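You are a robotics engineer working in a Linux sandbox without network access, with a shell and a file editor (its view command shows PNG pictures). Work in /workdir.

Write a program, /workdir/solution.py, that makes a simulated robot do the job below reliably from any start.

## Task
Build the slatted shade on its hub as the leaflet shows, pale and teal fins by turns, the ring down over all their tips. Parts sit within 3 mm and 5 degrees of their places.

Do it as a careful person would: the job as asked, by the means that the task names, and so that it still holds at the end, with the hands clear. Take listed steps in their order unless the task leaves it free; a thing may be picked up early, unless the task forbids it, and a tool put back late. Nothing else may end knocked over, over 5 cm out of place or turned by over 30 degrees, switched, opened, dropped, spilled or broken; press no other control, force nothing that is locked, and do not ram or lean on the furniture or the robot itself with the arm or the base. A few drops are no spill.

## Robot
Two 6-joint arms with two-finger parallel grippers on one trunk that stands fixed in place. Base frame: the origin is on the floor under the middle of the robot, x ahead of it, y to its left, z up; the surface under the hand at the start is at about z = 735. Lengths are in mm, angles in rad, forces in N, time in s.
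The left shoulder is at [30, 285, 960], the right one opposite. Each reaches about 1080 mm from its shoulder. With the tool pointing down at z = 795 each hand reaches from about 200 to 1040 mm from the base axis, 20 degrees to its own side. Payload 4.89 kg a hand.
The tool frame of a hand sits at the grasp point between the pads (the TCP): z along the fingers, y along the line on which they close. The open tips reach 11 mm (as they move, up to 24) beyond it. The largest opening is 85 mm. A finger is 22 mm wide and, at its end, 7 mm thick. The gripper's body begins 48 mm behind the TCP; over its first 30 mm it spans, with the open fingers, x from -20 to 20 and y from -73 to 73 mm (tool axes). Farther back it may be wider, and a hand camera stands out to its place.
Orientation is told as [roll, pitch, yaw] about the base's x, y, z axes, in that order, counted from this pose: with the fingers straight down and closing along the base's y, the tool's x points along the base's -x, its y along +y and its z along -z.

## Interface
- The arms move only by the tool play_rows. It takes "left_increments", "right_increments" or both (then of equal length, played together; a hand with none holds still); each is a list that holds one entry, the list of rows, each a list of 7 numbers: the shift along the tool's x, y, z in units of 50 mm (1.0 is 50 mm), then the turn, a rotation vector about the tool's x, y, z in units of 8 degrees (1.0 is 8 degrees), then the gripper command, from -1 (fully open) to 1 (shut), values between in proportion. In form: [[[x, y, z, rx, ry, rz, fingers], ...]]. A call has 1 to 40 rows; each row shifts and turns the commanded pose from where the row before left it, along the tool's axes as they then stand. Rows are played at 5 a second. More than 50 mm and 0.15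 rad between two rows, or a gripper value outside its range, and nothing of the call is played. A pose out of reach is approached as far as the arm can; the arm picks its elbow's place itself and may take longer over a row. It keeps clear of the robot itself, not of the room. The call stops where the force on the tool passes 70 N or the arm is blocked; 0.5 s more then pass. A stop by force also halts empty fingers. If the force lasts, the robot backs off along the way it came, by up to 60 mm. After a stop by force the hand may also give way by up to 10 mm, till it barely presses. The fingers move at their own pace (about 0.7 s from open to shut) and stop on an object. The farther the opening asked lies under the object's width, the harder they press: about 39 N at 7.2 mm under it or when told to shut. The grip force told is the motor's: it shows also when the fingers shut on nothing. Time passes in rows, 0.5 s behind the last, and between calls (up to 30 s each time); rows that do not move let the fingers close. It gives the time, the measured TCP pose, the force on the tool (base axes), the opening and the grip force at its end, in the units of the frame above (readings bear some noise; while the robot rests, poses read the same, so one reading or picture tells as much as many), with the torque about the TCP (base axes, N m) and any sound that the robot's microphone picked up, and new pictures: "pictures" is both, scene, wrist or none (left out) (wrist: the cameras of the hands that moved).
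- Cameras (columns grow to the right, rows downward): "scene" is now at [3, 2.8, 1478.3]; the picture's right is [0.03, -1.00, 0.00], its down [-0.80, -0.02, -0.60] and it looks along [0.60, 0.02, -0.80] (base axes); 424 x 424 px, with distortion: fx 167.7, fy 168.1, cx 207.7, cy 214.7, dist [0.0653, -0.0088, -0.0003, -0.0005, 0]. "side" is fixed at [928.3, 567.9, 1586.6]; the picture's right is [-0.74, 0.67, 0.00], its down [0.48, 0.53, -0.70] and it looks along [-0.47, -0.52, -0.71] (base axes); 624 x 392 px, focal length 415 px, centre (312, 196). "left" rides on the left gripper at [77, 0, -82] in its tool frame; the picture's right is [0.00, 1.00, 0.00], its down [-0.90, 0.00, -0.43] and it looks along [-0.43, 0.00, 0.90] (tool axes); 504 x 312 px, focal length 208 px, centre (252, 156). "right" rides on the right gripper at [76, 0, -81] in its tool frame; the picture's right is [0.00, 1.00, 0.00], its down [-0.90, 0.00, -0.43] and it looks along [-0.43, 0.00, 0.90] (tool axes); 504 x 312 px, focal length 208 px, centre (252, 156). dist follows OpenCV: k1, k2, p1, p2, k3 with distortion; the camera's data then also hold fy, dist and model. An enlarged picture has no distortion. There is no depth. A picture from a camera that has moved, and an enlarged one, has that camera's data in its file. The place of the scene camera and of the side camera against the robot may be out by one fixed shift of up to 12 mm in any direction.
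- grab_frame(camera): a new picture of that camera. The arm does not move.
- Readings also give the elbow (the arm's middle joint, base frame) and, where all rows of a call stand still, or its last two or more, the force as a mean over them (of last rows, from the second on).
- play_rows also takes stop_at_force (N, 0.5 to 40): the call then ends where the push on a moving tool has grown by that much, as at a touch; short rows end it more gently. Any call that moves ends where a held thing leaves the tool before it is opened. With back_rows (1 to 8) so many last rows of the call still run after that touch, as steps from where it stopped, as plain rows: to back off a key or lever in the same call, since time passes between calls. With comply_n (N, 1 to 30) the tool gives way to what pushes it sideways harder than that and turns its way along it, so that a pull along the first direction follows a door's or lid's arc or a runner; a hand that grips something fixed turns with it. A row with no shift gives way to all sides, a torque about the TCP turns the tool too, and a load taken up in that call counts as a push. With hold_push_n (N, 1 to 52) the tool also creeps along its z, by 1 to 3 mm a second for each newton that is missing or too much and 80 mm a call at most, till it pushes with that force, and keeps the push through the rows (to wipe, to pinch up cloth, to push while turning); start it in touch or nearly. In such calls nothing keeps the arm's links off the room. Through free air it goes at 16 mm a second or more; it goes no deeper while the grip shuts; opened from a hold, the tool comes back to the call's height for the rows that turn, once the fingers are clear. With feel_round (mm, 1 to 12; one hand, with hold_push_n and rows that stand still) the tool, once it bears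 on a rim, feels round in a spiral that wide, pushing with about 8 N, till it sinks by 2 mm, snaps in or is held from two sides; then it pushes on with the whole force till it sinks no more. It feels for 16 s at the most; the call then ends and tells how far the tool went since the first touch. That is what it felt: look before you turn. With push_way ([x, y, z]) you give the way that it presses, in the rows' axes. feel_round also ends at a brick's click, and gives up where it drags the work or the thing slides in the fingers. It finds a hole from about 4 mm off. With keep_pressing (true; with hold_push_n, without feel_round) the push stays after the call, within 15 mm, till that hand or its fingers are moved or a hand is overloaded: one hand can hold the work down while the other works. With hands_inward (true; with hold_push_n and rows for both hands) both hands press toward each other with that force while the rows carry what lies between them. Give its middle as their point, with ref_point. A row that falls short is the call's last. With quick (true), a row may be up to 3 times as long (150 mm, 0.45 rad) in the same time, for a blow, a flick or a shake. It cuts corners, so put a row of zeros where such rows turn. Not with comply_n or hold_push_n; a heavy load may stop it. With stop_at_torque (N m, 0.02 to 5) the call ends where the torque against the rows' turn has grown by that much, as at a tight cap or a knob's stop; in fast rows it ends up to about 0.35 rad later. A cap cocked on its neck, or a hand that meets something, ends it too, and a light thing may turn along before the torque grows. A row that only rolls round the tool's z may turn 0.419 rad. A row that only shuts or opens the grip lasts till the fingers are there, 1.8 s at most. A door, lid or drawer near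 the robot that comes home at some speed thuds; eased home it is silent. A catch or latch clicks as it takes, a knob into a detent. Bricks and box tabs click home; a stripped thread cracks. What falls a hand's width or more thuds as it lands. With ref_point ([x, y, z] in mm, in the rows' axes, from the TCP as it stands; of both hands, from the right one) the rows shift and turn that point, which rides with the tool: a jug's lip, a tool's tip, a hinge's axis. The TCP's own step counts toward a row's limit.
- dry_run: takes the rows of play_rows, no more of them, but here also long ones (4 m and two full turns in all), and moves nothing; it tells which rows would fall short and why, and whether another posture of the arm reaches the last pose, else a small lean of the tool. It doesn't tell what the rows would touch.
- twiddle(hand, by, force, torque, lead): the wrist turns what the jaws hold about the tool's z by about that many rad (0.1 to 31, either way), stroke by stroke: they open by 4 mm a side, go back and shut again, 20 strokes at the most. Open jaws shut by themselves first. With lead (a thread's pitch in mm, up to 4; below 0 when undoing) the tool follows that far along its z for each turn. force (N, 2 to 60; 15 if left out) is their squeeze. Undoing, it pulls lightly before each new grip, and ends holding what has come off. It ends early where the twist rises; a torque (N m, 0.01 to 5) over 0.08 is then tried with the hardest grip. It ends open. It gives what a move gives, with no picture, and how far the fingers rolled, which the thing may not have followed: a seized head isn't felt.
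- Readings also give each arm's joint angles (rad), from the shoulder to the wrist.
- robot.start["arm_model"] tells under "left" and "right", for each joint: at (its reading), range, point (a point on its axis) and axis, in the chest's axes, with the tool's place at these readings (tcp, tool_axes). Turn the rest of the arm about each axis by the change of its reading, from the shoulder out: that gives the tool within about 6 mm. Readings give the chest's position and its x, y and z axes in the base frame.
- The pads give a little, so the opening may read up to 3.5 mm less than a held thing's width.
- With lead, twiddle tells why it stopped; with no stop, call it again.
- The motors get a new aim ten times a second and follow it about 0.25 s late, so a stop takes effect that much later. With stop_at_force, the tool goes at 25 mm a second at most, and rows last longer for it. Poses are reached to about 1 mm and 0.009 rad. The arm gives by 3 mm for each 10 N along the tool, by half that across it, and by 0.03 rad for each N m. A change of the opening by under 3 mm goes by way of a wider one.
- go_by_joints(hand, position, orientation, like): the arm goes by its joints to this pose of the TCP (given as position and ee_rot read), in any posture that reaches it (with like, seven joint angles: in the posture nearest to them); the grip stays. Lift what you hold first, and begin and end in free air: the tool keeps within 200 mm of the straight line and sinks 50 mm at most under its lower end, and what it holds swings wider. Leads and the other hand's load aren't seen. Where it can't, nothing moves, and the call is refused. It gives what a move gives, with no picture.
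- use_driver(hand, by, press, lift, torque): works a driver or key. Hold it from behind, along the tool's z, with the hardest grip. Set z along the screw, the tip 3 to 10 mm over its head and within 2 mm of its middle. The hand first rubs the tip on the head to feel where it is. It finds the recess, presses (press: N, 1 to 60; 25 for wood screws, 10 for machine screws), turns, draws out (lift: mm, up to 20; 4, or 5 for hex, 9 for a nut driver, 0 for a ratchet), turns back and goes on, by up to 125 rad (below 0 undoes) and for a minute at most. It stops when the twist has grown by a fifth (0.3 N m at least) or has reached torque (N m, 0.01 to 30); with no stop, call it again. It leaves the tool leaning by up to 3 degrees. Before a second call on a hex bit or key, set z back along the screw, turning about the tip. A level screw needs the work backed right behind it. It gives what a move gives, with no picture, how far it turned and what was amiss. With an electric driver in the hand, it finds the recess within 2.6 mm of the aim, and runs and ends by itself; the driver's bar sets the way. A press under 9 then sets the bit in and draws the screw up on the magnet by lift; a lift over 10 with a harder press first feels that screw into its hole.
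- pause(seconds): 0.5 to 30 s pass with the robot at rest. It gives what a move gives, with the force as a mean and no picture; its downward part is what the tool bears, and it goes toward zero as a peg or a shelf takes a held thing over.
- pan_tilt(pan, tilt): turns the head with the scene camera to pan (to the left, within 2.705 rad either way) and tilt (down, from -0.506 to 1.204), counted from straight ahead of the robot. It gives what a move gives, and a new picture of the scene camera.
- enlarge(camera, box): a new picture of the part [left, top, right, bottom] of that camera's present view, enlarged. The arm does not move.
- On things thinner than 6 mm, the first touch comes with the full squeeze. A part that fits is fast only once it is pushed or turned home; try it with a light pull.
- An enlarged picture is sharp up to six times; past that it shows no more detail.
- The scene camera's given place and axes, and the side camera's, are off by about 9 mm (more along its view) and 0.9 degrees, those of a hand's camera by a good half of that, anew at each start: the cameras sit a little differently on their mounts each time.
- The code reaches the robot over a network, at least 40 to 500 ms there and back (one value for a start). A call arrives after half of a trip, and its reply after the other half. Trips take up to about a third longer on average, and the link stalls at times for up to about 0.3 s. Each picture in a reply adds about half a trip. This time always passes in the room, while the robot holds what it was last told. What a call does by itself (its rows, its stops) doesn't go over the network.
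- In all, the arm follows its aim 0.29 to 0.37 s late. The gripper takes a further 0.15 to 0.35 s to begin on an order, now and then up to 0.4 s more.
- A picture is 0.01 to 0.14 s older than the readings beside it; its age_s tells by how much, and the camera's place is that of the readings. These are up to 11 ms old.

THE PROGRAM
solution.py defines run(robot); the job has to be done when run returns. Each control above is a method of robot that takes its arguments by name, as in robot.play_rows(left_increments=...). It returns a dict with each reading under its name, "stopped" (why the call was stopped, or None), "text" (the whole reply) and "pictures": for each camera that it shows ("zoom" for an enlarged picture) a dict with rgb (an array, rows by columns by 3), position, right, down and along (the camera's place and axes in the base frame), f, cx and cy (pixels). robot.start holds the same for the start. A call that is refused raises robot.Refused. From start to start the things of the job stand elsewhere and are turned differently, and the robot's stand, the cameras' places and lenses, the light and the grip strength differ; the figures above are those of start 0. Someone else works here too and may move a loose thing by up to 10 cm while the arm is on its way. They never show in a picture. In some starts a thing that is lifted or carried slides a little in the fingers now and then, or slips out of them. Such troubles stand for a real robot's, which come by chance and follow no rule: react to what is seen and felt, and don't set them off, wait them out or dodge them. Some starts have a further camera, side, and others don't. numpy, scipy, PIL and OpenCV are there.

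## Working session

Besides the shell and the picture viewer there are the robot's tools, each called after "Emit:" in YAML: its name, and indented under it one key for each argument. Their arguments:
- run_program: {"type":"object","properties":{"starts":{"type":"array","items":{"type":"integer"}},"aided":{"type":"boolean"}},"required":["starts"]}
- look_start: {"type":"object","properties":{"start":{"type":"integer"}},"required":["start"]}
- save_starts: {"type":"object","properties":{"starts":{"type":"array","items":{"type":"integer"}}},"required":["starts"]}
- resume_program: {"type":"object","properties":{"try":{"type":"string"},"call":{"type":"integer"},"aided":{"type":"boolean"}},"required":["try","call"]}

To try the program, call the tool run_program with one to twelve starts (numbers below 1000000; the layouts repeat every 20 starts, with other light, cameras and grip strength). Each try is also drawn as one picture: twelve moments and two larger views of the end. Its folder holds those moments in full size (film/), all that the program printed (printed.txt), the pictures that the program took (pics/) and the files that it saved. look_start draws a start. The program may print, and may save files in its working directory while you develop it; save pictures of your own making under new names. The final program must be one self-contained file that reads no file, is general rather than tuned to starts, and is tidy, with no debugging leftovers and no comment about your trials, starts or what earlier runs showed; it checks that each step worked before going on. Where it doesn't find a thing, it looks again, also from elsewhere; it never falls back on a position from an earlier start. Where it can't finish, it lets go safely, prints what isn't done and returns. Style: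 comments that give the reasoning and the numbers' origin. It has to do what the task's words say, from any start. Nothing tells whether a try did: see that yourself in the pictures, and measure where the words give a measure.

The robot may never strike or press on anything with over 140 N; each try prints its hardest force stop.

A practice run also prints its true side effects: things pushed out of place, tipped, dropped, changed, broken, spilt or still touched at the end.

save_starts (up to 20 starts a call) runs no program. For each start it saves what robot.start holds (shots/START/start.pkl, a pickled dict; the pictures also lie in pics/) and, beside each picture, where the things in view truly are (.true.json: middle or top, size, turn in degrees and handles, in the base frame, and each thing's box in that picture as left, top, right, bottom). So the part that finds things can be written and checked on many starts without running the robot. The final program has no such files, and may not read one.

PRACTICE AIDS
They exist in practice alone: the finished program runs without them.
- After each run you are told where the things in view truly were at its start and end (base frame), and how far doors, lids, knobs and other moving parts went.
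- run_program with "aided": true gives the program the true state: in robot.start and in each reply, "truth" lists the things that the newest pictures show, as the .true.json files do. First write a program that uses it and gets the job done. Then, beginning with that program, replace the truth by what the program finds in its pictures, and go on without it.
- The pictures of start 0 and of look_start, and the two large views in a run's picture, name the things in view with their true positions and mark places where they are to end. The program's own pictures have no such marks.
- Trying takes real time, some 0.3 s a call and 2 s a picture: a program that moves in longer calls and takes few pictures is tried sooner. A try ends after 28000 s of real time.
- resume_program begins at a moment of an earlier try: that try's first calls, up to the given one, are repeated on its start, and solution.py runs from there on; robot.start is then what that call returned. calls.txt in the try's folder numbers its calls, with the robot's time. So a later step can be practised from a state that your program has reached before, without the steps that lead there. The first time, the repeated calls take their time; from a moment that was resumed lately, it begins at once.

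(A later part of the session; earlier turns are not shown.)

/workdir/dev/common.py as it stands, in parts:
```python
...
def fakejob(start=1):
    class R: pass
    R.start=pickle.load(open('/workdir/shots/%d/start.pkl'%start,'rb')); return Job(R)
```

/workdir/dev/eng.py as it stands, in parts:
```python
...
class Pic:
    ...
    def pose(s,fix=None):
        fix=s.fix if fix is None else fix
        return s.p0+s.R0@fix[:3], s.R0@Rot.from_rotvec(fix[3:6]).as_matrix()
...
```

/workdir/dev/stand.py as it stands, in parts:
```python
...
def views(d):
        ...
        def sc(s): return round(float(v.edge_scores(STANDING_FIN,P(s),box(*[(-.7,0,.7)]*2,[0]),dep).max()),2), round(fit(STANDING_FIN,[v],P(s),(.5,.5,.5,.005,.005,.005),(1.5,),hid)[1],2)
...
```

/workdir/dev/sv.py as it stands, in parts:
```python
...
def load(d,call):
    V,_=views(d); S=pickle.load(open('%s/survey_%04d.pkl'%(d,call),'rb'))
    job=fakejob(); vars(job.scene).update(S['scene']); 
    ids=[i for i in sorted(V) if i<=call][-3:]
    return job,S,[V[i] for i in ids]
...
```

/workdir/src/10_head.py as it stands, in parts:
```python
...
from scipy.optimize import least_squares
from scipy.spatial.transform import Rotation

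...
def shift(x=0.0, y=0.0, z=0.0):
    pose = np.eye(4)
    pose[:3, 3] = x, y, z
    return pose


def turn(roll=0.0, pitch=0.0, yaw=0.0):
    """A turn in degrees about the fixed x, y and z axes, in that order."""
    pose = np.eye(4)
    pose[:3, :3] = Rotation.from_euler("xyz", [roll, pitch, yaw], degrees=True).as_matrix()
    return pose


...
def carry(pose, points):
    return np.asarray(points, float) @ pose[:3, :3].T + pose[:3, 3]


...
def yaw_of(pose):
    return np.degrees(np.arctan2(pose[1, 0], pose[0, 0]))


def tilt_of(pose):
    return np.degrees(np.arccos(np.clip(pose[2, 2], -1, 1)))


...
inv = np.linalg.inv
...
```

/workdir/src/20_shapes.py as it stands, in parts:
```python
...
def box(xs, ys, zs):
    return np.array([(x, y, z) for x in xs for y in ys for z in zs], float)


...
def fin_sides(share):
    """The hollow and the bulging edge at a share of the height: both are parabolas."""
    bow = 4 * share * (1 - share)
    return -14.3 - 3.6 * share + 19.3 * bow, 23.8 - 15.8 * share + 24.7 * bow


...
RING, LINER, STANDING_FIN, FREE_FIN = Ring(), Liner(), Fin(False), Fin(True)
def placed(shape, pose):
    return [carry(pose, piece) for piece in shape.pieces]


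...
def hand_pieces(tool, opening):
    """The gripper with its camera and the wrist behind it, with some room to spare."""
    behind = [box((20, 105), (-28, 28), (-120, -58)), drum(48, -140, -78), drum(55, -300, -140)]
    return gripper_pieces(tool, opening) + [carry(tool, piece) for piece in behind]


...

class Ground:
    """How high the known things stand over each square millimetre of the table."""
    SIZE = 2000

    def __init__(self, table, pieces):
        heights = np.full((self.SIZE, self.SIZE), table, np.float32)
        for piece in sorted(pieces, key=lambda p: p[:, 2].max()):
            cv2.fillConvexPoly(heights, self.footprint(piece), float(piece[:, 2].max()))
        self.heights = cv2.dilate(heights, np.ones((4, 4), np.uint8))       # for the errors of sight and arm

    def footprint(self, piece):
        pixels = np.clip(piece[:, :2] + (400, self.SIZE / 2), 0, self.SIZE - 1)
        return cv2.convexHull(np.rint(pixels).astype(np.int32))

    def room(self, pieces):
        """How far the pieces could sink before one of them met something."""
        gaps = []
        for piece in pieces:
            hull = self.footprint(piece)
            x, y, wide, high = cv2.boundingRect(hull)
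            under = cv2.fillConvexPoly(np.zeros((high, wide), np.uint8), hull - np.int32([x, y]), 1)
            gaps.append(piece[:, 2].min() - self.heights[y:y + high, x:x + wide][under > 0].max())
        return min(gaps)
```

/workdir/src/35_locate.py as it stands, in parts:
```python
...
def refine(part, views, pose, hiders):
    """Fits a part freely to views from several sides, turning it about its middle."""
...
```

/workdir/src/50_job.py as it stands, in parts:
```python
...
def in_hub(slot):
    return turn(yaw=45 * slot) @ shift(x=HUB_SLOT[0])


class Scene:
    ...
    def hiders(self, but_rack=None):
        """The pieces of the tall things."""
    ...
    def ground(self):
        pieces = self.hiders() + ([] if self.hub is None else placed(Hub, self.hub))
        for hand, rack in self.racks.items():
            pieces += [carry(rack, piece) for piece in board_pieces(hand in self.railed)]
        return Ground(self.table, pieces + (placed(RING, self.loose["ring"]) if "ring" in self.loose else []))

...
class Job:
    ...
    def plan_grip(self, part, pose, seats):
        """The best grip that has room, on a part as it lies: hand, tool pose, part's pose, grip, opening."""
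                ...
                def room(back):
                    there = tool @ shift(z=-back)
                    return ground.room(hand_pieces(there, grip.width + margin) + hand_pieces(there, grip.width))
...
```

```bash
cd /workdir; sed -n 340,680p src/50_job.py
```

```text
    def plan_grip(self, part, pose, seats):
        """The best grip that has room, on a part as it lies: hand, tool pose, part's pose, grip, opening."""
        ground, options = self.scene.ground(), []
        for twin, grip in itertools.product(part.twins, part.grips):
            tool = pose @ twin @ grip.pose
            slant = 180 - tilt_of(tool)
            for margin in (16, 8) if slant < 55 else ():
                # The tips swing forward as they close, so the open and the closed hand both need room.
                def room(back):
                    there = tool @ shift(z=-back)
                    return ground.room(hand_pieces(there, grip.width + margin) + hand_pieces(there, grip.width))
                back = max(0.4 - room(0), 0) / -tool[2, 2]
                if back < grip.spare and min(room(back), room(45)) > 0:
                    there = tool @ shift(z=-back)
                    merit = margin - 100 * grip.passes - slant / 2 - 15 * back / grip.spare
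                    merit -= np.linalg.norm(carry(grip.pose, (0, 0, 15)) - part.middle) / 3
                    options += [(merit + comfort(hand, there) / 3 + 15 * (hand == hand_for(there[:3, 3])),
                                 hand, there, pose @ twin, grip, grip.width + margin)
                                for hand in HANDS if min(ease(hand, there), ease(hand, shift(z=150) @ there)) > 0]
                    break
        log('options',len(options))
        for _, hand, tool, frame, grip, opening in sorted(options, key=lambda entry: -entry[0]):
            held = inv(tool) @ frame
            if grip.passes:
                leads_on = self.meetings(part, hand, held, grip.passes, seats)
            else:
                leads_on = self.best_seat(hand, held, seats)[0] > -18       # comfort is ease less 18 at most
            if leads_on:
                log('plan',hand,tool[:3,3],self.body.angles(hand,tool),'passes',grip.passes,'w',round(grip.width,1),round(opening,1),'room',round(ground.room(hand_pieces(tool,grip.width)),1))
                return hand, tool, frame, grip, opening
        raise Trouble(f"the {part.name} lies where no grip has room")

    # ------------------------------------------------------------ taking

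    def close_on(self, hand, tool, width):
        """From behind the tool pose: goes there gently and shuts. True if it holds that width."""
        body = self.body
        start, opening = body.aim[hand], body.asked[hand]
        touched = body.play(hand, tool, step=5, stop_at_force=5)
        log('   at grip',(body.tool(hand)-tool)[:3,3],touched is not None)
        if not touched or gap(body.tool(hand), tool)[0] < 4:
            if touched:
                body.move(hand, body.aim[hand] @ shift(z=-2), step=5)
            else:
                body.settle(hand, tool, within=0.8)
            body.fingers(hand, 0)
            log('gripped',body.opening(hand),body.reply[hand+'_gripper_force'],body.force(hand),'t',body.reply['time'],'call',REC.n)
            if abs(body.opening(hand) - width) < 3.5:
                body.load[hand] = width
                return True
            body.fingers(hand, opening)
        log('TAKE failed')
        body.move(hand, start, step=15)
        return False

    def pick(self, part, pose, hand, tool, width, opening, trust):
        """Takes a part, unless a last look shows it gone. `trust` skips that look."""
        body, scene = self.body, self.scene
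        scene.park(other(hand))
        body.asked[hand] = opening
        body.travel(hand, tool @ shift(z=-66), OVER)     # the tips are still over a standing fin's
        if not trust:
            view = body.look(hand, carry(pose, part.middle), 85)
            if not stands_at(STANDING_FIN if part is self.fin else part.shape, view, pose, []):
                return False
        self.taken_from = pose
        return self.close_on(hand, tool, width)

    def lift(self, hand, away):
        """Straight up till a tab is out of its slot, then on up and by `away` to the side."""
        up = shift(z=22) @ self.body.aim[hand]
        self.body.move(hand, up, step=8)
        self.body.move(hand, shift(*away, 70) @ up, step=25)

    def take_from_rack(self, hand, index, seats):
        """Takes a fin. Gives the hand that holds it and its pose in that tool."""
        scene, grip, last = self.scene, self.fin.grips[0], None
        for _ in range(4):
            pose = scene.fin_in_rack(hand, index)
            trust = last is not None and gap(pose, last)[0] < 2
            taken = self.pick(self.fin, pose, hand, pose @ grip.pose, grip.width, 26, trust)
            if taken or trust:
                break
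            last = pose
        del scene.stock[hand][index]
        if not taken:       # the rack is where it was, so the fin leans or has fallen
            return self.take_loose(self.fin, scene.seek(self.fin, pose[:3, 3], [pose]), seats)
        self.lift(hand, 100 * pose[:2, 0])      # toward the belly, away from the table's edge
        return hand, inv(grip.pose)

    def take_loose(self, part, pose, seats):
        """Takes a part that lies at the pose, and passes it on if that grip will not do for the hub."""
        last = None
        for _ in range(5):
            hand, tool, frame, grip, opening = self.plan_grip(part, pose, seats)
            middle = carry(pose, part.middle)
            trust = last is not None and np.linalg.norm(middle - last) < 2
            if self.pick(part, pose, hand, tool, grip.width, opening, trust):
                outward = (middle - self.scene.hub[:3, 3])[:2]      # out from under the bellies
                self.lift(hand, 35 * unit(outward) * (20 < np.linalg.norm(outward) < 180))
                held = inv(tool) @ frame
                for passes in range(grip.passes, 0, -1):
                    hand, held = self.hand_over(part, hand, held, passes, seats)
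                return hand, held
            pose, last = self.scene.seek(part, middle, [pose]), middle
        raise Trouble(f"the {part.name} could not be taken")

    def hand_over(self, part, hand, held, passes, seats):
        body, taker = self.body, other(hand)
        for _ in range(3):
            held = self.inspect(part, hand, held)
            meetings = self.meetings(part, hand, held, passes, seats)
            if not meetings:
                break
            _, pose, twin, grip = max(meetings, key=lambda entry: entry[0])
            log('meet',_,body.angles(hand,pose@inv(held)),body.angles(taker,pose@twin@grip.pose))
            body.travel(hand, pose @ inv(held), CARRY)
            tool = body.tool(hand) @ held @ twin @ grip.pose
            body.asked[taker] = grip.width + 26
            body.travel(taker, tool @ shift(z=-80), CARRY + 40)
            if self.close_on(taker, tool, grip.width):
                body.load[hand] = 0.0
                body.fingers(hand, min(body.opening(hand) + 24, OPEN))
                body.move(hand, body.aim[hand] @ shift(z=-100), step=20)
                self.scene.park(hand)
                return taker, inv(grip.pose)
            self.scene.park(taker)
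        raise Trouble(f"the {part.name} could not be passed from hand to hand")

    # ------------------------------------------------------------ setting down

    def station(self, hand, aside):
        hub = self.scene.hub
        return tool_at((hub[0, 3] + 20, hub[1, 3] + aside * SIDE[hand], CARRY))

    def in_hand(self, part, hand, held, view, freedom):
        """The held part's pose in the tool as a view shows it, or None. It may have slid and turned."""
        tool, shape = self.body.tool(hand), Group([(part.shape, held)])
        starts = [tool @ turn(pitch=pitch) for pitch in np.arange(-24, 25, 3)]
        pose, share = find(shape, [view], starts, (30, 36), 1.3, freedom, plane=tool @ UPRIGHT, count=2)
        log('in hand',hand,untwist(inv(tool)@pose)*(1,1,1,57.3,57.3,57.3),round(share,2),'w',self.body.opening(hand))
        return inv(tool) @ pose @ held if share > SURE else None

    def inspect(self, part, hand, held):
        """The other hand looks at the held part from the side. Gives the part's pose in the tool."""
        body, watcher = self.body, other(hand)
        body.travel(hand, self.station(hand, 170), CARRY)
        middle = carry(body.tool(hand) @ held, part.middle)
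        for yaw, pitch in ((90, -50), (65, -35), (115, -35)):
            view = self.scene.view_from(watcher, middle, 320, 105, yaw * SIDE[hand], pitch)
            seen = self.in_hand(part, hand, held, view, PINCHED)
            if seen is not None:
                self.scene.park(watcher)
                return seen
        raise Trouble(f"the held {part.name} was not recognised")

    def hover(self, part, hand, held, seats):
        """Brings the measured part over its seat, on a hub that was measured just before.

        Gives the part's pose in the tool and that of its seat.
        """
        body, scene = self.body, self.scene
        for _ in range(4):
            if part is self.ring:
                # The ring blocks its own hand's view of the hub, but that hand sees the ring well.
                body.travel(hand, self.station(hand, 280), CARRY)
                scene.go_to_see(other(hand), carry(scene.hub, (0, 0, 70)), 300, 0, 22)
                still = scene.check_hub(other(hand))
                scene.park(other(hand))
            else:
                held = self.inspect(part, hand, held)
            seat = self.best_seat(hand, held, seats)[1]
            rise = 60 if part is self.ring else 180     # either way it clears the tips by 30 mm
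            body.travel(hand, shift(z=rise) @ scene.hub @ seat @ inv(held), OVER)
            if part is self.ring:
                view = body.look(hand, (body.tool(hand) @ held)[:3, 3], 80)
                seen = self.in_hand(part, hand, held, view, FREE)
                still, held = (False, held) if seen is None else (still, seen)
            else:
                still = scene.check_hub(hand, placed(part.shape, body.tool(hand) @ held))
            if still:
                return held, scene.hub @ seat
        raise Trouble(f"the {part.name} could not be lined up with the hub")

    def lower(self, part, hand, held, place, nudges):
        """Lowers the held part onto its place; True once it bears well below the rim of its joint.

        It may bear early then, for a part slides down in the fingers, never up. Where it
        lands on the rim instead, it is lifted and tried again.
        """
        body = self.body
        goal, hovering = place @ inv(held), body.aim[hand]
        over = shift(z=part.lead + 4) @ goal
        if (hovering - over)[2, 3] > 60:
            body.move(hand, shift(z=35) @ over, step=20)
        early = body.play(hand, over, step=5, stop_at_force=4)
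        log('LOWER early',(body.tool(hand)-goal)[:3,3]) if early else None
        for nudge in () if early else nudges:
            body.settle(hand, shift(*place[:3, :2] @ nudge) @ over, carry(held, part.nose))
            start = body.aim[hand]
            bore = body.play(hand, shift(z=goal[2, 3] - 6 - body.tool(hand)[2, 3]) @ start,
                             step=2.5, rest=2, stop_at_force=part.press)
            log('  down',carry(body.tool(hand)@held,part.nose)-carry(place,part.nose),round(gap(body.tool(hand),goal)[1],2),'F',body.force(hand),'t',body.reply['time'])
            if (body.tool(hand) - goal)[2, 3] < part.lead - 3.5 and (bore or body.force(hand)[2] > 3):
                return True
            log('LOWER miss')
            body.move(hand, start, step=5)
        body.move(hand, shift(z=25) @ body.aim[hand], step=8)
        body.move(hand, shift(z=(hovering - body.aim[hand])[2, 3]) @ body.aim[hand])
        return False

    def set_down(self, part, hand, held, seats):
        """Sets the held part on the hub, lets go and gives the place."""
        body = self.body
        for nudges in NUDGES:
            held, place = self.hover(part, hand, held, seats)
            if self.lower(part, hand, held, place, nudges):
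                opening, body.load[hand] = body.load[hand] + 15, 0.0
                body.fingers(hand, opening)
                body.move(hand, shift(z=65) @ body.aim[hand], step=15)
                return place
        raise Trouble(f"the {part.name} would not go onto the hub")

    def shows_seated(self, part, hand, place):
        """Whether a slanting look from one side or the other shows the part on its place."""
        scene = self.scene
        yaw = self.body.angles(hand, self.body.aim[hand])[2]
        shape = STANDING_FIN if part is self.fin else part.shape
        for swing in (-55, -110):
            view = scene.view_from(hand, carry(place, part.middle), 290, 85, yaw + swing * np.copysign(1, yaw), 0)
            if stands_at(shape, view, place, [] if part is self.ring else scene.hiders()):
                return True
        return False

    # ------------------------------------------------------------ the steps

    def let_go(self):
        """Opens both hands and draws them back along their fingers."""
        body = self.body
        body.load = {hand: 0.0 for hand in HANDS}
        for hand in HANDS:
            if body.asked[hand] < OPEN:
                body.fingers(hand, min(body.opening(hand) + 15, OPEN))
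                body.move(hand, body.aim[hand] @ shift(z=-60), step=15)
        self.scene.park(*HANDS)

    def give_up(self):
        """Sets what is held down on the outer side of the hand's own board, and clears the hands."""
        for hand in HANDS:
            if self.body.load[hand]:
                x, y, z = carry(self.scene.racks[hand], (150, 100 * SIDE[hand], 15))
                with suppress(Slipped):
                    self.body.travel(hand, tool_at((x, y, CARRY)), CARRY, within=60)
                    self.body.play(hand, tool_at((x, y, z)), step=5, stop_at_force=5)
        self.let_go()

    def put(self, part, seats, take):
        """Takes a part and seats it. If it gets away, it is sought and taken from where it lies."""
        body, scene = self.body, self.scene
        for _ in range(6):
            try:
                hand, held = take(seats)
                place = self.set_down(part, hand, held, seats)
                if self.shows_seated(part, hand, place):
                    return
                near = place[:3, 3]
            except Slipped:
                near = next(body.tool(hand)[:3, 3] for hand in HANDS if body.load[hand])
                log('SLIPPED',near,'t',body.reply['time'],'call',REC.n)
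                body.reply = body.robot.pause(seconds=3)    # till it has come to rest
                self.let_go()
            seat = scene.hub @ seats[0]
            likely = [pose for pose in (seat, self.taken_from) if np.linalg.norm((near - pose[:3, 3])[:2]) < 80]
            pose = scene.seek(part, near, likely)
            astray = np.linalg.norm(carry(pose, part.middle) - carry(seat, part.middle))
            if astray < 2 and min(tilt_of(pose @ twin) for twin in part.twins) < 2.5:
                return
            take = partial(self.take_loose, part, pose)
        raise Trouble(f"the {part.name} keeps getting away")

    def put_loose(self, part, seats):
        self.put(part, seats, partial(self.take_loose, part, self.scene.loose.pop(part.name)))
        self.undone.remove(part.name)

    def put_fins(self, colour, slots):
        scene, grip = self.scene, self.fin.grips[0]

        def advantage(hand, slot):
            """Each hand takes the slots that it reaches best compared with the other hand."""
            own, others = (self.best_seat(h, inv(grip.pose), [in_hub(slot)])[0] for h in (hand, other(hand)))
            return own - others

        for hand in HANDS:
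            for index in [i for i, c in scene.stock[hand].items() if c == colour]:
                slot = max((s for s in slots if s not in scene.slots), key=lambda s: advantage(hand, s))
                log('== fin',hand,index,colour,slot,round(wrap(yaw_of(scene.hub) + 45 * slot)),round(self.best_seat(hand, inv(grip.pose), [in_hub(slot)])[0]),'call',REC.n)
                scene.park(other(hand))
                self.put(self.fin, [in_hub(slot)], partial(self.take_from_rack, hand, index))
                scene.slots.add(slot)
                self.undone.remove(f"{colour} fin")

    def build(self):
        scene = self.scene
        scene.park(*HANDS)
        self.body.face_table()
        scene.find_hub()
        for hand in HANDS:
            scene.take_stock(hand)
        for part in (self.ring, self.liner):
            scene.loose[part.name] = scene.seek(part)
        scene.railed = [hand_for(scene.loose["ring"][:3, 3])]
        self.steps()

    def steps(self):
        scene = self.scene
        log('== liner call',REC.n)
        if "liner" in self.undone:
            self.put_loose(self.liner, turned(np.eye(4), range(0, 360, 15)))
        scene.liner_on = True
        self.put_fins("pale", (0, 2, 4, 6))
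        self.put_fins("teal", (1, 3, 5, 7))
        log('== ring call',REC.n)
        self.put_loose(self.ring, turned(shift(z=FIN_HIGH + RING_THICK), range(0, 360, 45)))
        scene.park(*HANDS)


def run(robot):
    job = Job(robot)
    try:
        job.build()
        print("The shade is built.")
    except (Trouble, robot.Refused) as trouble:
        print(f"Stopped: {trouble}. Not done: {', '.join(job.undone) or 'clearing the hands'}.")
        with suppress(Trouble, robot.Refused):
            job.give_up()
```

```bash
cd /workdir; cat mk.py dev/rec.py dev/f3.py dev/f4.py dev/common.py dev/sum.py dev/pic.py dev/sv.py
```

```text
import sys,glob,base64,pickle,py_compile
src=''.join(open(f).read() for f in sorted(glob.glob('/workdir/src/[0-9]*.py')))+open('/workdir/dev/rec.py').read()
cfg='DEV.update(%s)'%sys.argv[1]
if len(sys.argv)>2:
    st=pickle.load(open(sys.argv[2],'rb')); st.setdefault('call',int(sys.argv[2][-8:-4])); st.pop('truth',None)
    for l in st['body']['lens'].values(): l['rgb']=l['rgb'][...,:0]
    cfg+='\nDEV["state"]=%r'%base64.b64encode(pickle.dumps(st))
open('/workdir/solution.py','w').write(src.replace('#CONFIG',cfg)); py_compile.compile('/workdir/solution.py',doraise=True)
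# ---- dev harness: records all replies, injects drops
import pickle as _pk, time as _tm, traceback as _tb, copy as _cp
_LOG=open('log.txt','w')
def log(*a): _LOG.write(' '.join(str(x) for x in a)+'\n'); _LOG.flush()
np.set_printoptions(suppress=True,precision=2,linewidth=200,legacy='1.25')
DEV=dict(drop=0,skip=False)
#CONFIG
class _Rec:
    def __init__(s,r):
        s._r=r; s.start=r.start; s.Refused=r.Refused; s._f=open('rec.pkl','wb'); _pk.dump(r.start,s._f); s.n=0
        s.fuse=None; s.rng=np.random.default_rng(int(abs(sum(r.start['left_position']))*10)+DEV.get('seed',0)); s.truth=None
    def note(s,kind,part,pose):
        _pk.dump(dict(_state(JOB),part=part.name,pose=pose,truth=s.truth),open('%s_%04d.pkl'%(kind,s.n),'wb'))
        if s.truth: log('      truth',[(t['name'],t['centre'],t['yaw'],t['tilt']) for t in s.truth if part.name in t['name'] and 'board' not in t['name'] and (part.name!='fin' or t['tilt']>3)])
    def __getattr__(s,name):
        def call(**k):
            if name=='play_rows' and s.fuse is not None:
                for h in HANDS:
                    if JOB.body.load[h] and h+'_increments' in k:
                        rows=k[h+'_increments'][0]; moving=sum(any(abs(v)>1e-6 for v in r[:6]) for r in rows)
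                        if s.fuse<moving:
                            s.fuse=min(s.fuse,32); del rows[s.fuse+4:]
                            rows+=[[0.]*6+[1.] for _ in range(s.fuse+8-len(rows))]
                            for r in rows[s.fuse:s.fuse+4]: r[6]=max(-1,1-2*(JOB.body.load[h]+8)/OPEN)
                            log('INJECT drop in row',s.fuse,'of',len(rows),'from',JOB.body.tool(h)[:3,3]); s.fuse=None
                        else: s.fuse-=moving
            out=getattr(s._r,name)(**k); s.n+=1; _pk.dump((name,k,out),s._f); s._f.flush()
            if out.get('truth'): s.truth=out['truth']
            if out.get('stopped') and 'as much as was asked' not in out['stopped']: log('   [%d] stopped: %s'%(s.n,out['stopped']))
            for l in out['text'].split('\n'):
                if 'heard' in l: log('   [%d] %s'%(s.n,l))
            return out
        return call
def _state(job):
    return _cp.deepcopy(dict(call=REC.n,scene={k:v for k,v in vars(job.scene).items() if k!='body'},undone=job.undone,body={k:v for k,v in vars(job.body).items() if k not in('robot','reply')}))
_put=Job.put
def _put2(self,part,seats,take):
    _pk.dump(_state(self),open('state_%04d.pkl'%REC.n,'wb'))
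    if REC.rng.random()<DEV.get('drop_'+part.name,DEV['drop']): REC.fuse=int(REC.rng.integers(4,DEV.get('late',60)))
    try: _put(self,part,seats,take)
    except Trouble as e:
        if not DEV['skip']: raise
        log('SKIP',e); self.let_go()
    REC.fuse=None
Job.put=_put2
def run(robot):
    global REC,JOB
    REC=_Rec(robot); t=_tm.time()
    try:
        if 'state' in DEV:
            import base64
            st=_pk.loads(base64.b64decode(DEV['state'])); REC.n=st['call']
            body=Body.__new__(Body); vars(body).update(st['body']); body.robot=REC; body.reply=robot.start
            JOB=Job.__new__(Job); JOB.body=body; JOB.scene=Scene(body); vars(JOB.scene).update(st['scene']); JOB.undone=st['undone']; JOB.taken_from=None
            JOB.fin,JOB.liner,JOB.ring=fin_part(),liner_part(),ring_part()
            if 'left_position' not in body.reply: body.reply=REC.pause(seconds=0.5)
            exec(DEV.get('do','JOB.steps()'))
        else:
            JOB=Job(REC); JOB.build()
        print('DONE')
    except Trouble as e:
        log(_tb.format_exc()); print('TROUBLE',e)
        try: JOB.give_up()
        except Exception: log(_tb.format_exc())
    except Exception: log(_tb.format_exc()); print('EXC')
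    log('real time',_tm.time()-t,'cpu',_tm.process_time())
from sv import *
import re
DEV={}
def ld(d,f):
    V,_=views(d); S=pickle.load(open(f,'rb')); job=fakejob(); vars(job.scene).update(S['scene'])
    return job,S,[V[i] for i in [i for i in sorted(V) if i<=S['call']][-3:]]
for st,mid in ((0,(578,117)),(10,(698,-54)),(12,(549,-72)),(6,(577,126))):
    d='/workdir/runs/013_start%d'%st
    for f in sorted(glob.glob(d+'/examine_*')):
        S=pickle.load(open(f,'rb'))
        if S['part']=='fin' and np.linalg.norm(carry(S['pose'],(13.5,0,58))[:2]-mid)<25:
            job,S,vs=ld(d,f); part=job.fin; seen=refine(part,vs,S['pose'],job.scene.hiders())
            print(st,f[-8:],carry(seen.pose,part.middle),round(tilt_of(seen.pose)),seen[1:],len(job.scene.supported(part,[seen])))
            t=time.time()
            try:
                hand,tool,frame,grip,op=job.plan_grip(part,seen.pose,[in_hub(0)]); held=inv(tool)@frame
                for ps in range(grip.passes,0,-1):
                    r,pose,twin,g=max(job.meetings(part,hand,held,ps,[in_hub(0)]),key=lambda e:e[0])
                    print('   ',round(r),hand,job.body.angles(hand,pose@inv(held)),job.body.angles(other(hand),pose@twin@g.pose),g.pose[:3,3],g.pose[:3,2],g.width)
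                    hand,held=other(hand),inv(g.pose)
            except Trouble as e: print(e)
            print('  t',time.time()-t)
            break
from sv import *
DEV={}
def ld(d,f):
    V,_=views(d); S=pickle.load(open(f,'rb')); job=fakejob(); vars(job.scene).update(S['scene'])
    return job,S,[V[i] for i in [i for i in sorted(V) if i<=S['call']][-3:]]
for d in sorted(glob.glob('/workdir/runs/014*'))[:5]:
    f=sorted(glob.glob(d+'/examine_*'))[0]
    job,S,vs=ld(d,f); part=job.ring; seen=refine(part,vs,S['pose'],job.scene.hiders())
    job.scene.railed=[]; a=job.scene.ground().room(placed(RING,seen.pose)); job.scene.railed=HANDS
    print(carry(seen.pose,part.middle),seen[1:],'room without rails',a,'kept with rails',len(job.scene.supported(part,[seen])))
import sys,glob,pickle,time
exec(''.join(open(f).read() for f in sorted(glob.glob('/workdir/src/[1-5]*.py'))))
np.set_printoptions(suppress=True,precision=2,linewidth=200,legacy='1.25')
QUIET=[False]
def log(*a):
    if not QUIET[0]: print(*a)
class REC: n=0
def recs(d):
    f=open(d+'/rec.pkl','rb'); out=[('start',{},pickle.load(f))]
    while True:
        try: out.append(pickle.load(f))
        except EOFError: return out
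def toolof(r,h):
    a=np.degrees(r[h+'_ee_rot']); return tool_at(r[h+'_position'],a[2],a[1],a[0])
def fakejob(start=1):
    class R: pass
    R.start=pickle.load(open('/workdir/shots/%d/start.pkl'%start,'rb')); return Job(R)
import sys,re
for d in sys.argv[1:]:
    print('####',d); L=open(d+'/log.txt').read().split('\n'); known=set(); looks=0
    for i,l in enumerate(L):
        if l.startswith('examine'): looks+=1
        if 'truth' in l:
            for t in re.findall(r"\('.*?\)",l):
                if t not in known: known.add(t); print('   T',t)
        elif re.match(r'==|INJECT|SLIPPED|SKIP|options 0|plan|TAKE|LOWER|.*Error|.*MOVED|meet|real time|.*stopped:(?!.*left the tool)',l):
            if l.startswith(('plan','options','SKIP')) and looks:
                s=[x for x in L[:i] if x.startswith('   seen')][-1]; print('   after',looks,'looks:',s.strip()); looks=0
            print(re.sub(r'(\.\d\d)\d+',r'\1',l)[:170])
import sys,pickle,cv2,numpy as np
# pic.py run out cols call...
sys.path.insert(0,'/workdir/dev')
from common import recs
R=recs(sys.argv[1]); c=int(sys.argv[3]); ims=[]
for a in sys.argv[4:]:
    p=list(R[int(a)][2]['pictures'].values())[0]['rgb'][...,::-1].copy()
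    cv2.putText(p,a,(5,20),0,0.7,(0,0,255),2); ims.append(p)
H=max(i.shape[0] for i in ims); W=max(i.shape[1] for i in ims)
ims=[cv2.copyMakeBorder(i,0,H-i.shape[0],0,W-i.shape[1],0) for i in ims]
while len(ims)%c: ims.append(np.zeros_like(ims[0]))
cv2.imwrite(sys.argv[2],np.vstack([np.hstack(ims[i:i+c]) for i in range(0,len(ims),c)]))
from stand import *
def load(d,call):
    V,_=views(d); S=pickle.load(open('%s/survey_%04d.pkl'%(d,call),'rb'))
    job=fakejob(); vars(job.scene).update(S['scene']); 
    ids=[i for i in sorted(V) if i<=call][-3:]
    return job,S,[V[i] for i in ids]
def draw(vs,shape,poses,out,k=2):
    ims=[]
    for v in vs:
        im=cv2.resize(v.rgb.astype(np.uint8)[...,::-1],None,fx=k,fy=k,interpolation=cv2.INTER_CUBIC)
        for pose,c in zip(poses,[(0,0,255),(255,0,0),(255,0,255),(0,255,255),(0,0,0)]):
            for p in v.outline(shape,pose)[1]: cv2.circle(im,tuple(int(x) for x in np.rint((p+.5)*k-.5)),1,c,-1)
        ims.append(im)
    cv2.imwrite(out,np.vstack(ims))
```

```bash
cd /workdir/dev; cat stand.py; cat > h1.py <<'EOF'
from sv import *
DEV={}
def ld(d,f):
    V,_=views(d); S=pickle.load(open(f,'rb')); job=fakejob(); vars(job.scene).update(S['scene'])
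    return job,S,[V[i] for i in [i for i in sorted(V) if i<=S['call']][-3:]]
d='/workdir/runs/015_start78'; job,S,vs=ld(d,d+'/examine_0237.pkl')
part=job.fin; seen=refine(part,vs,S['pose'],job.scene.hiders()); pose=seen.pose
print(carry(pose,part.middle),pose[:3,:3],seen[1:],job.scene.table,job.scene.hub[:3,3],job.scene.slots,job.scene.stock)
print('rack',job.scene.racks['left'][:3,3],yaw_of(job.scene.racks['left']),job.scene.railed)
print('in rack frame', carry(inv(job.scene.racks['left'])@pose,[part.middle,(0,0,0),(0,0,124)]))
g=job.scene.ground()
pickle.dump((vars(job.scene)|{'body':None},pose),open('/tmp/c78.pkl','wb'))
for grip in part.grips[::2]:
    tool=pose@grip.pose; slant=180-tilt_of(tool)
    if slant<55:
        out=[]
        for margin in (16,8,4):
            pcs=hand_pieces(tool,grip.width+margin)
            out.append(np.round([g.room([p]) for p in pcs]).astype(int).tolist())
        print(np.round(grip.pose[:3,3]),round(slant),round(grip.width),grip.spare,out[0],out[1])
im=np.clip((g.heights-735)*6,0,255).astype(np.uint8); im=cv2.cvtColor(im,cv2.COLOR_GRAY2BGR)
for p in placed(FREE_FIN,pose): cv2.polylines(im,[g.footprint(p)],True,(0,0,255))
c=carry(pose,part.middle); x,y=int(c[0]+400),int(c[1]+1000)
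cv2.imwrite('/workdir/pics/a.png',cv2.resize(im[y-200:y+200,x-200:x+200][::-1],None,fx=2,fy=2,interpolation=0))
EOF
python3 h1.py
```

```text
from common import *
import re
def views(d):
    R=recs(d); s=R[0][2]; log=open(d+'/log.txt').read()
    fix={h:twist(np.r_[np.array(a.split(),float),np.radians(np.array(b.split(),float))]) for h,a,b in re.findall(r'calibrated (\w+) \[(.*?)\] \[(.*?)\]',log)}
    mount={h:inv(toolof(s,h))@camera_pose(s['pictures'][h]) for h in HANDS}
    V={}; last=s
    for i,(n,k,o) in enumerate(R):
        if 'left_position' in o: last=o
        if n=='enlarge':
            c=k['camera']; p=o['pictures']['zoom']
            pieces=[q for h in HANDS for q in gripper_pieces(toolof(last,h),last[h+'_width'])]
            V[i]=View(p,toolof(last,c)@mount[c],fix[c],pieces) if c in HANDS else View(p,camera_pose(p),np.eye(4),pieces)
            V[i].cam=c
    return V,log
if __name__=='__main__':
  for d in ('010_start2','010_start3','010_start17'):
    V,log=views('/workdir/runs/'+d)
    blocks=re.split(r'== (?=fin|ring)',log)[1:]; built=[]
    for b,nb in zip(blocks,blocks[1:]):
        slot=int(b.split()[4]); call=int(re.search(r'call (\d+)',nb).group(1))
        v=V[max(i for i in V if i<=call)]
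        m=re.findall(r'hub \w+ \[(.*?)\] (\S+)',b)[-1]; hub=shift(*np.array(m[0].split(),float))@turn(yaw=float(m[1]))
        P=lambda s: hub@turn(yaw=45*s)@shift(x=56)
        hid=[p for s in built for p in placed(STANDING_FIN,P(s))]+placed(LINER,hub)
        dep=v.nearest(hid)
        def sc(s): return round(float(v.edge_scores(STANDING_FIN,P(s),box(*[(-.7,0,.7)]*2,[0]),dep).max()),2), round(fit(STANDING_FIN,[v],P(s),(.5,.5,.5,.005,.005,.005),(1.5,),hid)[1],2)
        print(d,slot,sc(slot),'absent',[sc(s%8) for s in (slot-1,slot+1,slot-2,slot+2,slot+.5,slot-.5) if s%8 not in built])
        built.append(slot)
[513.88 162.51 747.58] [[ 0.07  0.01 -1.  ]
 [-0.92 -0.38 -0.06]
 [-0.38  0.93 -0.02]] (0.7439024390243902, 0.37254933) 735.2852801487257 [584.93  27.22 757.29] {0, 2, 4, 5, 6} {'left': {}, 'right': {0: 'teal', 3: 'teal'}}
rack [502.25 305.13 759.29] 0.764591426446447 ['right']
in rack frame [[   9.73 -142.77  -11.7 ]
 [  66.92 -127.36   -5.56]
 [ -56.9  -133.63   -7.76]]
[10. 14. 10.] 22 34 8.3 [-114, -10, 1, 25, -5, -104, -124, -71, -78, -23] [-114, 3, 13, 22, -5, 1, -124, -71, -78, -23]
[ 8. 13.  6.] 21 34 8.3 [-100, -9, 1, 26, -5, -104, -123, 49, -63, -20] [-99, -12, 14, 23, -4, 1, -122, 49, -63, -20]
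[13. 13. 14.] 36 34 8.3 [-127, -13, -2, 15, -8, -107, -134, -73, 38, -53] [-127, 0, -4, 12, -7, -2, -133, -73, 38, -53]
[ 6. 10.  2.] 34 34 8.3 [12, -12, 14, 31, -7, -2, -111, 8, 55, 103] [12, 0, 11, 29, -7, -1, -111, 8, 55, 103]
[14. 10. 18.] 54 34 8.3 [-11, -14, -4, 3, -9, -4, -146, -84, 7, -86] [-11, -16, -6, 1, -9, -4, -145, -84, 7, -86]
[15. 13. 20.] 22 36 8.3 [-117, -11, 0, 24, -7, -2, -126, -74, -80, -25] [-116, -13, -3, 22, -7, -2, -126, -74, -80, -25]
[13. 13. 16.] 23 36 8.3 [-117, -11, 0, 24, -7, -107, -126, 42, -80, -26] [-117, -13, -3, 21, -7, -2, -126, 42, -80, -26]
[17. 13. 24.] 35 36 8.3 [-117, -13, -3, 14, -10, -4, -136, -76, 38, -53] [6, -16, -5, 12, -10, -4, -136, -76, 38, -53]
[12. 10. 12.] 36 36 8.3 [-97, -13, -3, 14, -10, -109, -136, 2, -67, 96] [-96, -16, -5, 12, -10, -4, -136, 2, -67, 96]
[18. 10. 28.] 53 36 8.3 [-13, -15, -5, 3, -12, -7, -24, -86, 8, -63] [-12, -17, -7, 1, -11, -6, -23, -86, 8, -63]
[18. 13. 30.] 22 38 8.3 [-118, -11, 0, 24, -9, -4, -4, -77, -81, -27] [-118, -14, -3, 21, -9, -4, -4, -77, -81, -27]
[17. 13. 25.] 24 38 8.3 [-121, -12, -1, 22, -10, -4, -130, 36, -84, -30] [-121, -14, -4, 19, -10, -4, -130, 36, -84, -30]
[20. 13. 34.] 34 38 8.3 [4, -14, -3, 15, -12, -6, -13, -77, 38, -39] [4, -16, -5, 12, -12, -6, -13, -77, 38, -39]
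[16. 10. 22.] 38 38 8.3 [-134, -14, -4, 12, -13, -112, -140, -5, -92, 76] [-134, -17, -6, 10, -12, -7, -140, -5, -92, 76]
[21. 10. 38.] 51 38 8.3 [-13, -16, -5, 3, -14, -9, -25, -86, 31, 65] [-13, -18, -8, 1, -13, -8, -24, -86, 31, 65]
[21. 13. 40.] 22 38 8.3 [15, -11, 0, 24, -10, -5, -5, -79, 54, -28] [15, -14, -3, 22, -10, -5, -5, -79, 54, -28]
[20. 12. 35.] 26 38 8.3 [-124, -13, -2, 20, -12, -6, -133, -87, -88, -35] [-124, -15, -4, 18, -12, -6, -133, -87, -88, -35]
[22. 12. 44.] 33 38 8.3 [4, -14, -3, 15, -13, -8, -14, -91, 39, -37] [4, -17, -6, 13, -13, -7, -14, -91, 39, -37]
[19. 10. 31.] 40 38 8.3 [-139, -15, -4, 10, -14, -9, -143, -11, -97, -54] [-138, -18, -7, 7, -14, -8, -143, -11, -97, -54]
[22. 10. 48.] 49 38 8.3 [-13, -16, -5, 4, -15, -10, -25, 37, 34, 69] [-13, -18, -8, 2, -14, -9, -25, 37, 34, 69]
[22. 13. 50.] 22 38 8.3 [15, -11, 0, 25, -11, -6, -5, -81, 54, -28] [15, -14, -3, 22, -10, -5, -5, -81, 54, -28]
[22. 12. 45.] 28 38 8.3 [-127, -13, -2, 19, -13, -8, -11, -113, -91, -39] [-127, -16, -5, 16, -13, -7, -11, -113, -91, -39]
[22. 12. 54.] 31 38 8.3 [4, -14, -3, 16, -14, -8, -14, -92, 40, -14] [5, -17, -6, 13, -13, -8, -13, -92, 40, -14]
[21. 10. 41.] 43 38 8.3 [-142, -16, -5, 8, -15, -10, -146, -133, -114, -73] [-142, -18, -7, 6, -15, -10, -145, -133, -114, -73]
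[23. 10. 58.] 47 38 8.3 [-12, -16, -6, 5, -16, -11, -3, 38, 37, 74] [-11, -19, -8, 3, -15, -10, -2, 38, 37, 74]
[22. 13. 60.] 22 38 8.3 [15, -11, 0, 25, -10, -6, -5, -94, 53, -29] [16, -14, -3, 22, -10, -5, -4, -94, 53, -29]
[22. 13. 55.] 30 38 8.3 [6, -14, -3, 17, -14, -8, -13, -132, -94, -43] [6, -17, -6, 14, -13, -8, -12, -132, -94, -43]
[22. 13. 64.] 30 38 8.3 [6, -14, -3, 17, -14, -8, 9, -92, 65, 115] [6, -17, -6, 14, -13, -8, 10, -92, 65, 115]
[22. 10. 51.] 45 38 8.3 [-145, -16, -6, 6, -16, -11, -23, -160, -118, -79] [-144, -19, -8, 4, -15, -10, -23, -160, -118, -79]
[22. 10. 68.] 45 38 8.3 [-10, -16, -6, 6, -16, -11, -1, 39, 32, 80] [-9, -19, -8, 4, -15, -10, -1, 39, 32, 80]
[21. 13. 69.] 22 36 8.3 [15, -12, -1, 24, -10, -5, 17, -98, 54, -28] [15, -14, -4, 21, -10, -5, 17, -98, 54, -28]
[22. 13. 65.] 31 36 8.3 [4, -15, -4, 16, -13, -8, -13, -136, -96, -47] [5, -17, -6, 13, -13, -8, -13, -136, -96, -47]
[20. 13. 74.] 28 36 8.3 [8, -14, -3, 18, -13, -7, 11, 45, 59, 120] [8, -17, -6, 15, -12, -7, 12, 45, 59, 120]
[22. 10. 61.] 47 36 8.3 [-134, -17, -6, 4, -15, -10, -24, -165, -122, -85] [-133, -19, -8, 2, -15, -10, -24, -165, -122, -85]
[20. 10. 78.] 43 36 8.3 [-7, -16, -5, 8, -15, -10, 1, 41, 36, 86] [-7, -19, -8, 5, -14, -9, 1, 41, 36, 86]
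[19. 14. 79.] 22 34 8.3 [16, -12, -2, 23, -10, -4, 18, -102, 55, -27] [16, -15, -4, 21, -9, -4, 18, -102, 55, -27]
[20. 13. 75.] 33 34 8.3 [4, -15, -4, 14, -13, -7, -13, -140, -98, -49] [5, -18, -7, 12, -12, -7, 9, -140, -98, -49]
[18. 13. 84.] 26 34 8.3 [11, -14, -3, 19, -11, -6, 14, 47, 63, 124] [11, -16, -5, 17, -11, -5, 14, 47, 63, 124]
[21. 10. 71.] 49 34 8.3 [-12, -17, -6, 3, -14, -9, -25, -181, -125, -89] [-12, -19, -9, 1, -14, -9, -24, -181, -125, -89]
[16. 10. 88.] 40 34 8.3 [-3, -16, -5, 9, -14, -8, 3, 43, 40, 92] [-3, -19, -8, 7, -13, -8, 4, 43, 40, 92]
[16. 14. 89.] 22 31 8.3 [17, -12, -2, 23, -8, -3, 19, -104, 56, -26] [17, -15, -4, 20, -8, -3, 19, -104, 56, -26]
[17. 13. 85.] 34 31 8.3 [5, -15, -4, 13, -11, -6, 10, -143, 38, -51] [5, -18, -7, 11, -11, -5, 10, -143, 38, -51]
[14. 13. 94.] 24 31 8.3 [15, -13, -2, 21, -9, -4, 17, 49, 66, 120] [15, -16, -5, 18, -9, -3, 17, 49, 66, 120]
[19. 11. 81.] 51 31 8.3 [-12, -17, -7, 2, -13, -8, -2, -185, -127, -93] [-12, -19, -9, 0, -12, -7, -1, -185, -127, -93]
[12. 11. 98.] 38 31 8.3 [1, -16, -5, 11, -12, -6, 7, 68, 45, 99] [1, -18, -7, 8, -11, -6, 7, 68, 45, 99]
[11. 14. 99.] 22 28 8.3 [19, -12, -2, 22, -6, -1, 21, 31, 71, -24] [19, -15, -4, 20, -6, 0, 21, 31, 71, -24]
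[13. 13. 95.] 35 28 8.3 [6, -15, -4, 13, -9, -3, 11, -145, 38, -52] [7, -17, -6, 11, -9, -3, 12, -145, 38, -52]
[  9.  13. 104.] 23 28 8.3 [19, -13, -2, 22, -7, -1, 20, 51, 70, 125] [19, -15, -4, 20, -6, -1, 21, 51, 70, 125]
[15. 11. 91.] 52 28 8.3 [-12, -16, -6, 1, -11, -6, 0, -187, -128, -96] [-11, -18, -8, -1, -10, -5, 0, -187, -128, -96]
[  7.  11. 107.] 36 28 8.3 [5, -15, -4, 12, -9, -4, 11, 62, 50, 105] [6, -17, -6, 10, -9, -3, 11, 62, 50, 105]
[  6.  14. 109.] 22 25 8.3 [22, -12, -1, 23, -4, 2, 23, 31, 73, -9] [22, -14, -3, 21, -4, 2, 24, 31, 73, -9]
[  8.  14. 105.] 36 25 8.3 [8, -14, -4, 13, -7, -1, 13, -147, 39, -52] [9, -16, -6, 11, -6, 0, 14, -147, 39, -52]
[  3.  14. 113.] 21 25 8.3 [23, -11, -1, 24, -4, 2, 24, 76, 74, 130] [23, -14, -3, 22, -3, 2, 25, 76, 74, 130]
[ 10.  11. 101.] 54 25 8.3 [-10, -16, -6, 1, -8, -3, 2, -188, -128, -97] [-10, -17, -8, -1, -7, -2, 2, -188, -128, -97]
[  1.  11. 117.] 34 25 8.3 [25, -14, -3, 14, -6, -1, 15, 65, 55, 112] [26, -16, -5, 12, -6, 0, 15, 65, 55, 112]
```

View /workdir/pics/a.png

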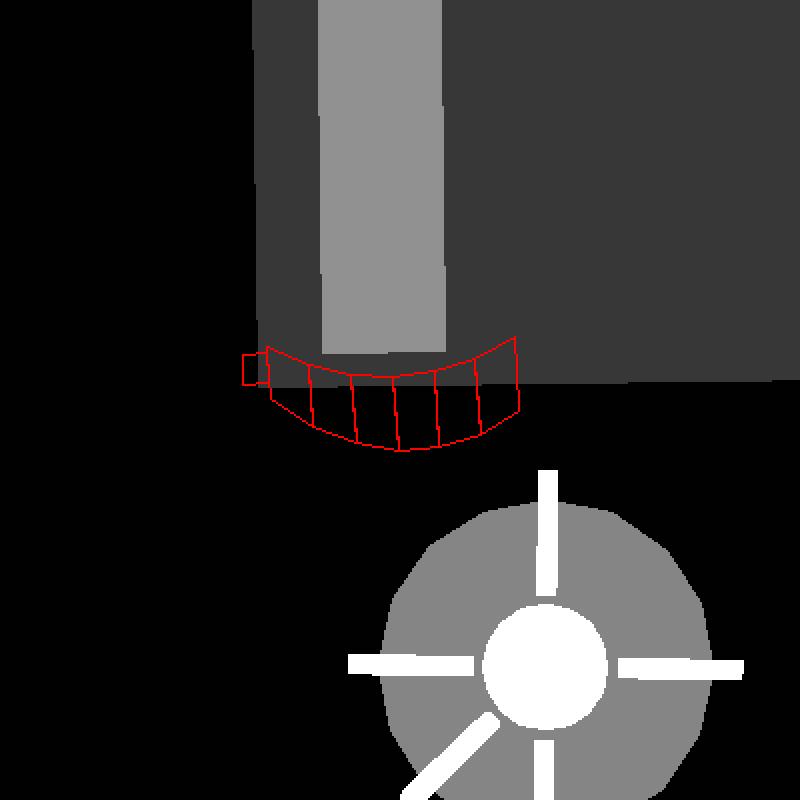

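```bash
cd /workdir/dev; cat > h2.py <<'EOF'
# synthetic resting poses of a flat fin -> /tmp/rest.pkl
from sv import *
DEV={}
rng=np.random.default_rng(0)
files=[f for f in sorted(glob.glob('/workdir/runs/015_start*/state_*.pkl'))]
job=fakejob(); out=[]
pts=np.vstack([box(np.linspace(*fin_sides(s),9),(-2.9,2.9),[s*124]) for s in np.linspace(0,1,32)]+[box(np.linspace(-9.8,9.8,5),(-2.9,2.9),(-12.7,-6)),box(np.linspace(-13.7,-.3,4),(-2.9,2.9),(130,136.7))])-(13.5,0,58)
while len(out)<160:
    S=pickle.load(open(rng.choice(files),'rb'))
    if not S['scene']['liner_on'] or len(S['scene']['slots'])==8: continue
    vars(job.scene).update(S['scene']); sc=job.scene
    g=sc.ground(); H=cv2.erode(g.heights,np.ones((4,4),np.uint8),anchor=(1,1))
    side=rng.choice([-1,1]); c=sc.hub[:2,3]+(0,side*rng.uniform(60,260))+rng.normal(0,55,2)
    if c[0]<min(r[0,3] for r in sc.racks.values())-50: continue
    base=turn(yaw=rng.uniform(0,360))@turn(roll=rng.choice([-90,90]))
    def height(v):
        P=carry(turn(v[0],v[1])@base,pts); i=np.rint(P[:,:2]+c+(400,1000)).astype(int)
        return (H[i[:,1],i[:,0]]-P[:,2]).max()
    v=np.zeros(2); h=height(v)
    for st in (4,2,1,.5,.25):
        while True:
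            cand=[v+st*np.array([np.cos(a),np.sin(a)]) for a in np.arange(0,6.28,.2)]
            hs=[height(x) for x in cand]
            if min(hs)<h-1e-3: h=min(hs); v=cand[int(np.argmin(hs))]
            else: break
    if h>sc.table+40 or np.abs(v).max()>35: continue
    pose=shift(*c,h)@turn(v[0],v[1])@base@shift(-13.5,0,-58)
    out.append((S['scene'],pose))
pickle.dump(out,open('/tmp/rest.pkl','wb'))
print(np.histogram([min(tilt_of(p@turn(roll=90)),tilt_of(p@turn(roll=-90))) for s,p in out],[0,1,5,10,15,20,25,30,40,60]))
EOF
time python3 h2.py
cat > h3.py <<'EOF'
from sv import *
DEV={}; QUIET[0]=True
cases=pickle.load(open('/tmp/rest.pkl','rb'))[int(sys.argv[1])::2]+[pickle.load(open('/tmp/c78.pkl','rb'))]
job=fakejob(); res=[]; t=time.time(); bad=[]
for S,pose in cases:
    S=dict(S); S.pop('body',None); vars(job.scene).update(S)
    try:
        r=job.plan_grip(job.fin,pose,[in_hub(0)]); res.append(r[3].passes)
    except Trouble: res.append(9); bad.append((S,pose))
print(np.unique(res,return_counts=True),'c78',res[-1],'s/case',(time.time()-t)/len(cases))
pickle.dump(bad,open('/tmp/bad%s.pkl'%sys.argv[1],'wb'))
EOF
export OMP_NUM_THREADS=1 OPENBLAS_NUM_THREADS=1; python3 h3.py 0 & python3 h3.py 1; wait
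```

```text
(array([51, 11, 31, 15, 21, 13, 11,  7,  0]), array([ 0,  1,  5, 10, 15, 20, 25, 30, 40, 60]))
(array([1, 2, 9]), array([61,  8, 12])) c78 9 s/case 0.23446909292244617
(array([1, 2, 9]), array([49, 11, 21])) c78 9 s/case 0.23903185055579668
real	0m9.873s
user	0m9.243s
sys	0m0.376s
```

```bash
cd /workdir; python3 - <<'EOF'
p='src/25_parts.py'; s=open('src/20_shapes.py').read()
a=s.index('class Ground:')
s=s[:a]+'''class Ground:
    """How high the known things stand over each square millimetre of the table."""
    SIZE = 2000
    CORNER = np.array([-400, -SIZE / 2, 0])
    PLENTY = 25.0

    def __init__(self, table, pieces):
        heights = np.full((self.SIZE, self.SIZE), table, np.float32)
        for piece in sorted(pieces, key=lambda p: p[:, 2].max()):
            cv2.fillConvexPoly(heights, self.footprint(piece), float(piece[:, 2].max()))
        self.heights = cv2.dilate(heights, np.ones((4, 4), np.uint8))       # for the errors of sight and arm

    def footprint(self, piece):
        pixels = np.clip((piece - self.CORNER)[:, :2], 0, self.SIZE - 1)
        return cv2.convexHull(np.rint(pixels).astype(np.int32))

    def room(self, pieces):
        """How far, up to PLENTY, the pieces could sink before one of them met something."""
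        room = self.PLENTY
        for piece in pieces:
            hull = self.footprint(piece)
            x, y, wide, high = cv2.boundingRect(hull)
            under = cv2.fillConvexPoly(np.zeros((high, wide), np.uint8), hull - np.int32([x, y]), 1)
            heights = self.heights[y:y + high, x:x + wide]
            rows, columns = np.nonzero(under & (heights > piece[:, 2].min() - room))
            if len(rows):       # a convex piece's underside is the highest of its downward faces
                faces = ConvexHull(piece - self.CORNER - (x, y, 0)).equations
                a, b, c, d = faces[faces[:, 2] < -0.1].T[:, :, None]
                underside = np.maximum(((a * columns + b * rows + d) / -c).max(0), piece[:, 2].min())
                room = min(room, (underside - heights[rows, columns]).min())
        return room


'''
open('src/20_shapes.py','w').write(s)
s=open('src/10_head.py').read()
s=s.replace("from scipy.spatial.transform","from scipy.spatial import ConvexHull\nfrom scipy.spatial.transform")
open('src/10_head.py','w').write(s)
EOF
cd dev; export OMP_NUM_THREADS=1 OPENBLAS_NUM_THREADS=1; python3 h3.py 0 & python3 h3.py 1; wait
cat > h4.py <<'EOF'
from sv import *
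bad=pickle.load(open('/tmp/bad0.pkl','rb'))+pickle.load(open('/tmp/bad1.pkl','rb'))
job=fakejob(); ims=[]
for S,pose in bad[:24]:
    vars(job.scene).update(S); g=job.scene.ground()
    im=np.clip((g.heights-735)*6+30,0,255).astype(np.uint8); im=cv2.cvtColor(im,cv2.COLOR_GRAY2BGR)
    for p in placed(FREE_FIN,pose): cv2.polylines(im,[g.footprint(p)],True,(0,0,255))
    c=carry(pose,job.fin.middle); x,y=int(c[0]+400),int(c[1]+1000)
    im=im[y-130:y+130,x-130:x+130][::-1].copy()
    cv2.putText(im,'%d z%d'%(min(tilt_of(pose@turn(roll=90)),tilt_of(pose@turn(roll=-90))),c[2]-735),(5,20),0,.6,(0,255,0),1); ims.append(cv2.copyMakeBorder(im,1,1,1,1,0,value=(255,0,0)))
while len(ims)%6: ims.append(ims[0]*0)
cv2.imwrite('/workdir/pics/a.png',np.vstack([np.hstack(ims[i:i+6]) for i in range(0,len(ims),6)]))
EOF
python3 h4.py
```

```text
(array([1, 2, 9]), array([66,  5, 10])) c78 9 s/case 0.4415366325849368
(array([1, 2, 9]), array([55, 10, 16])) c78 9 s/case 0.45128285737685214
```

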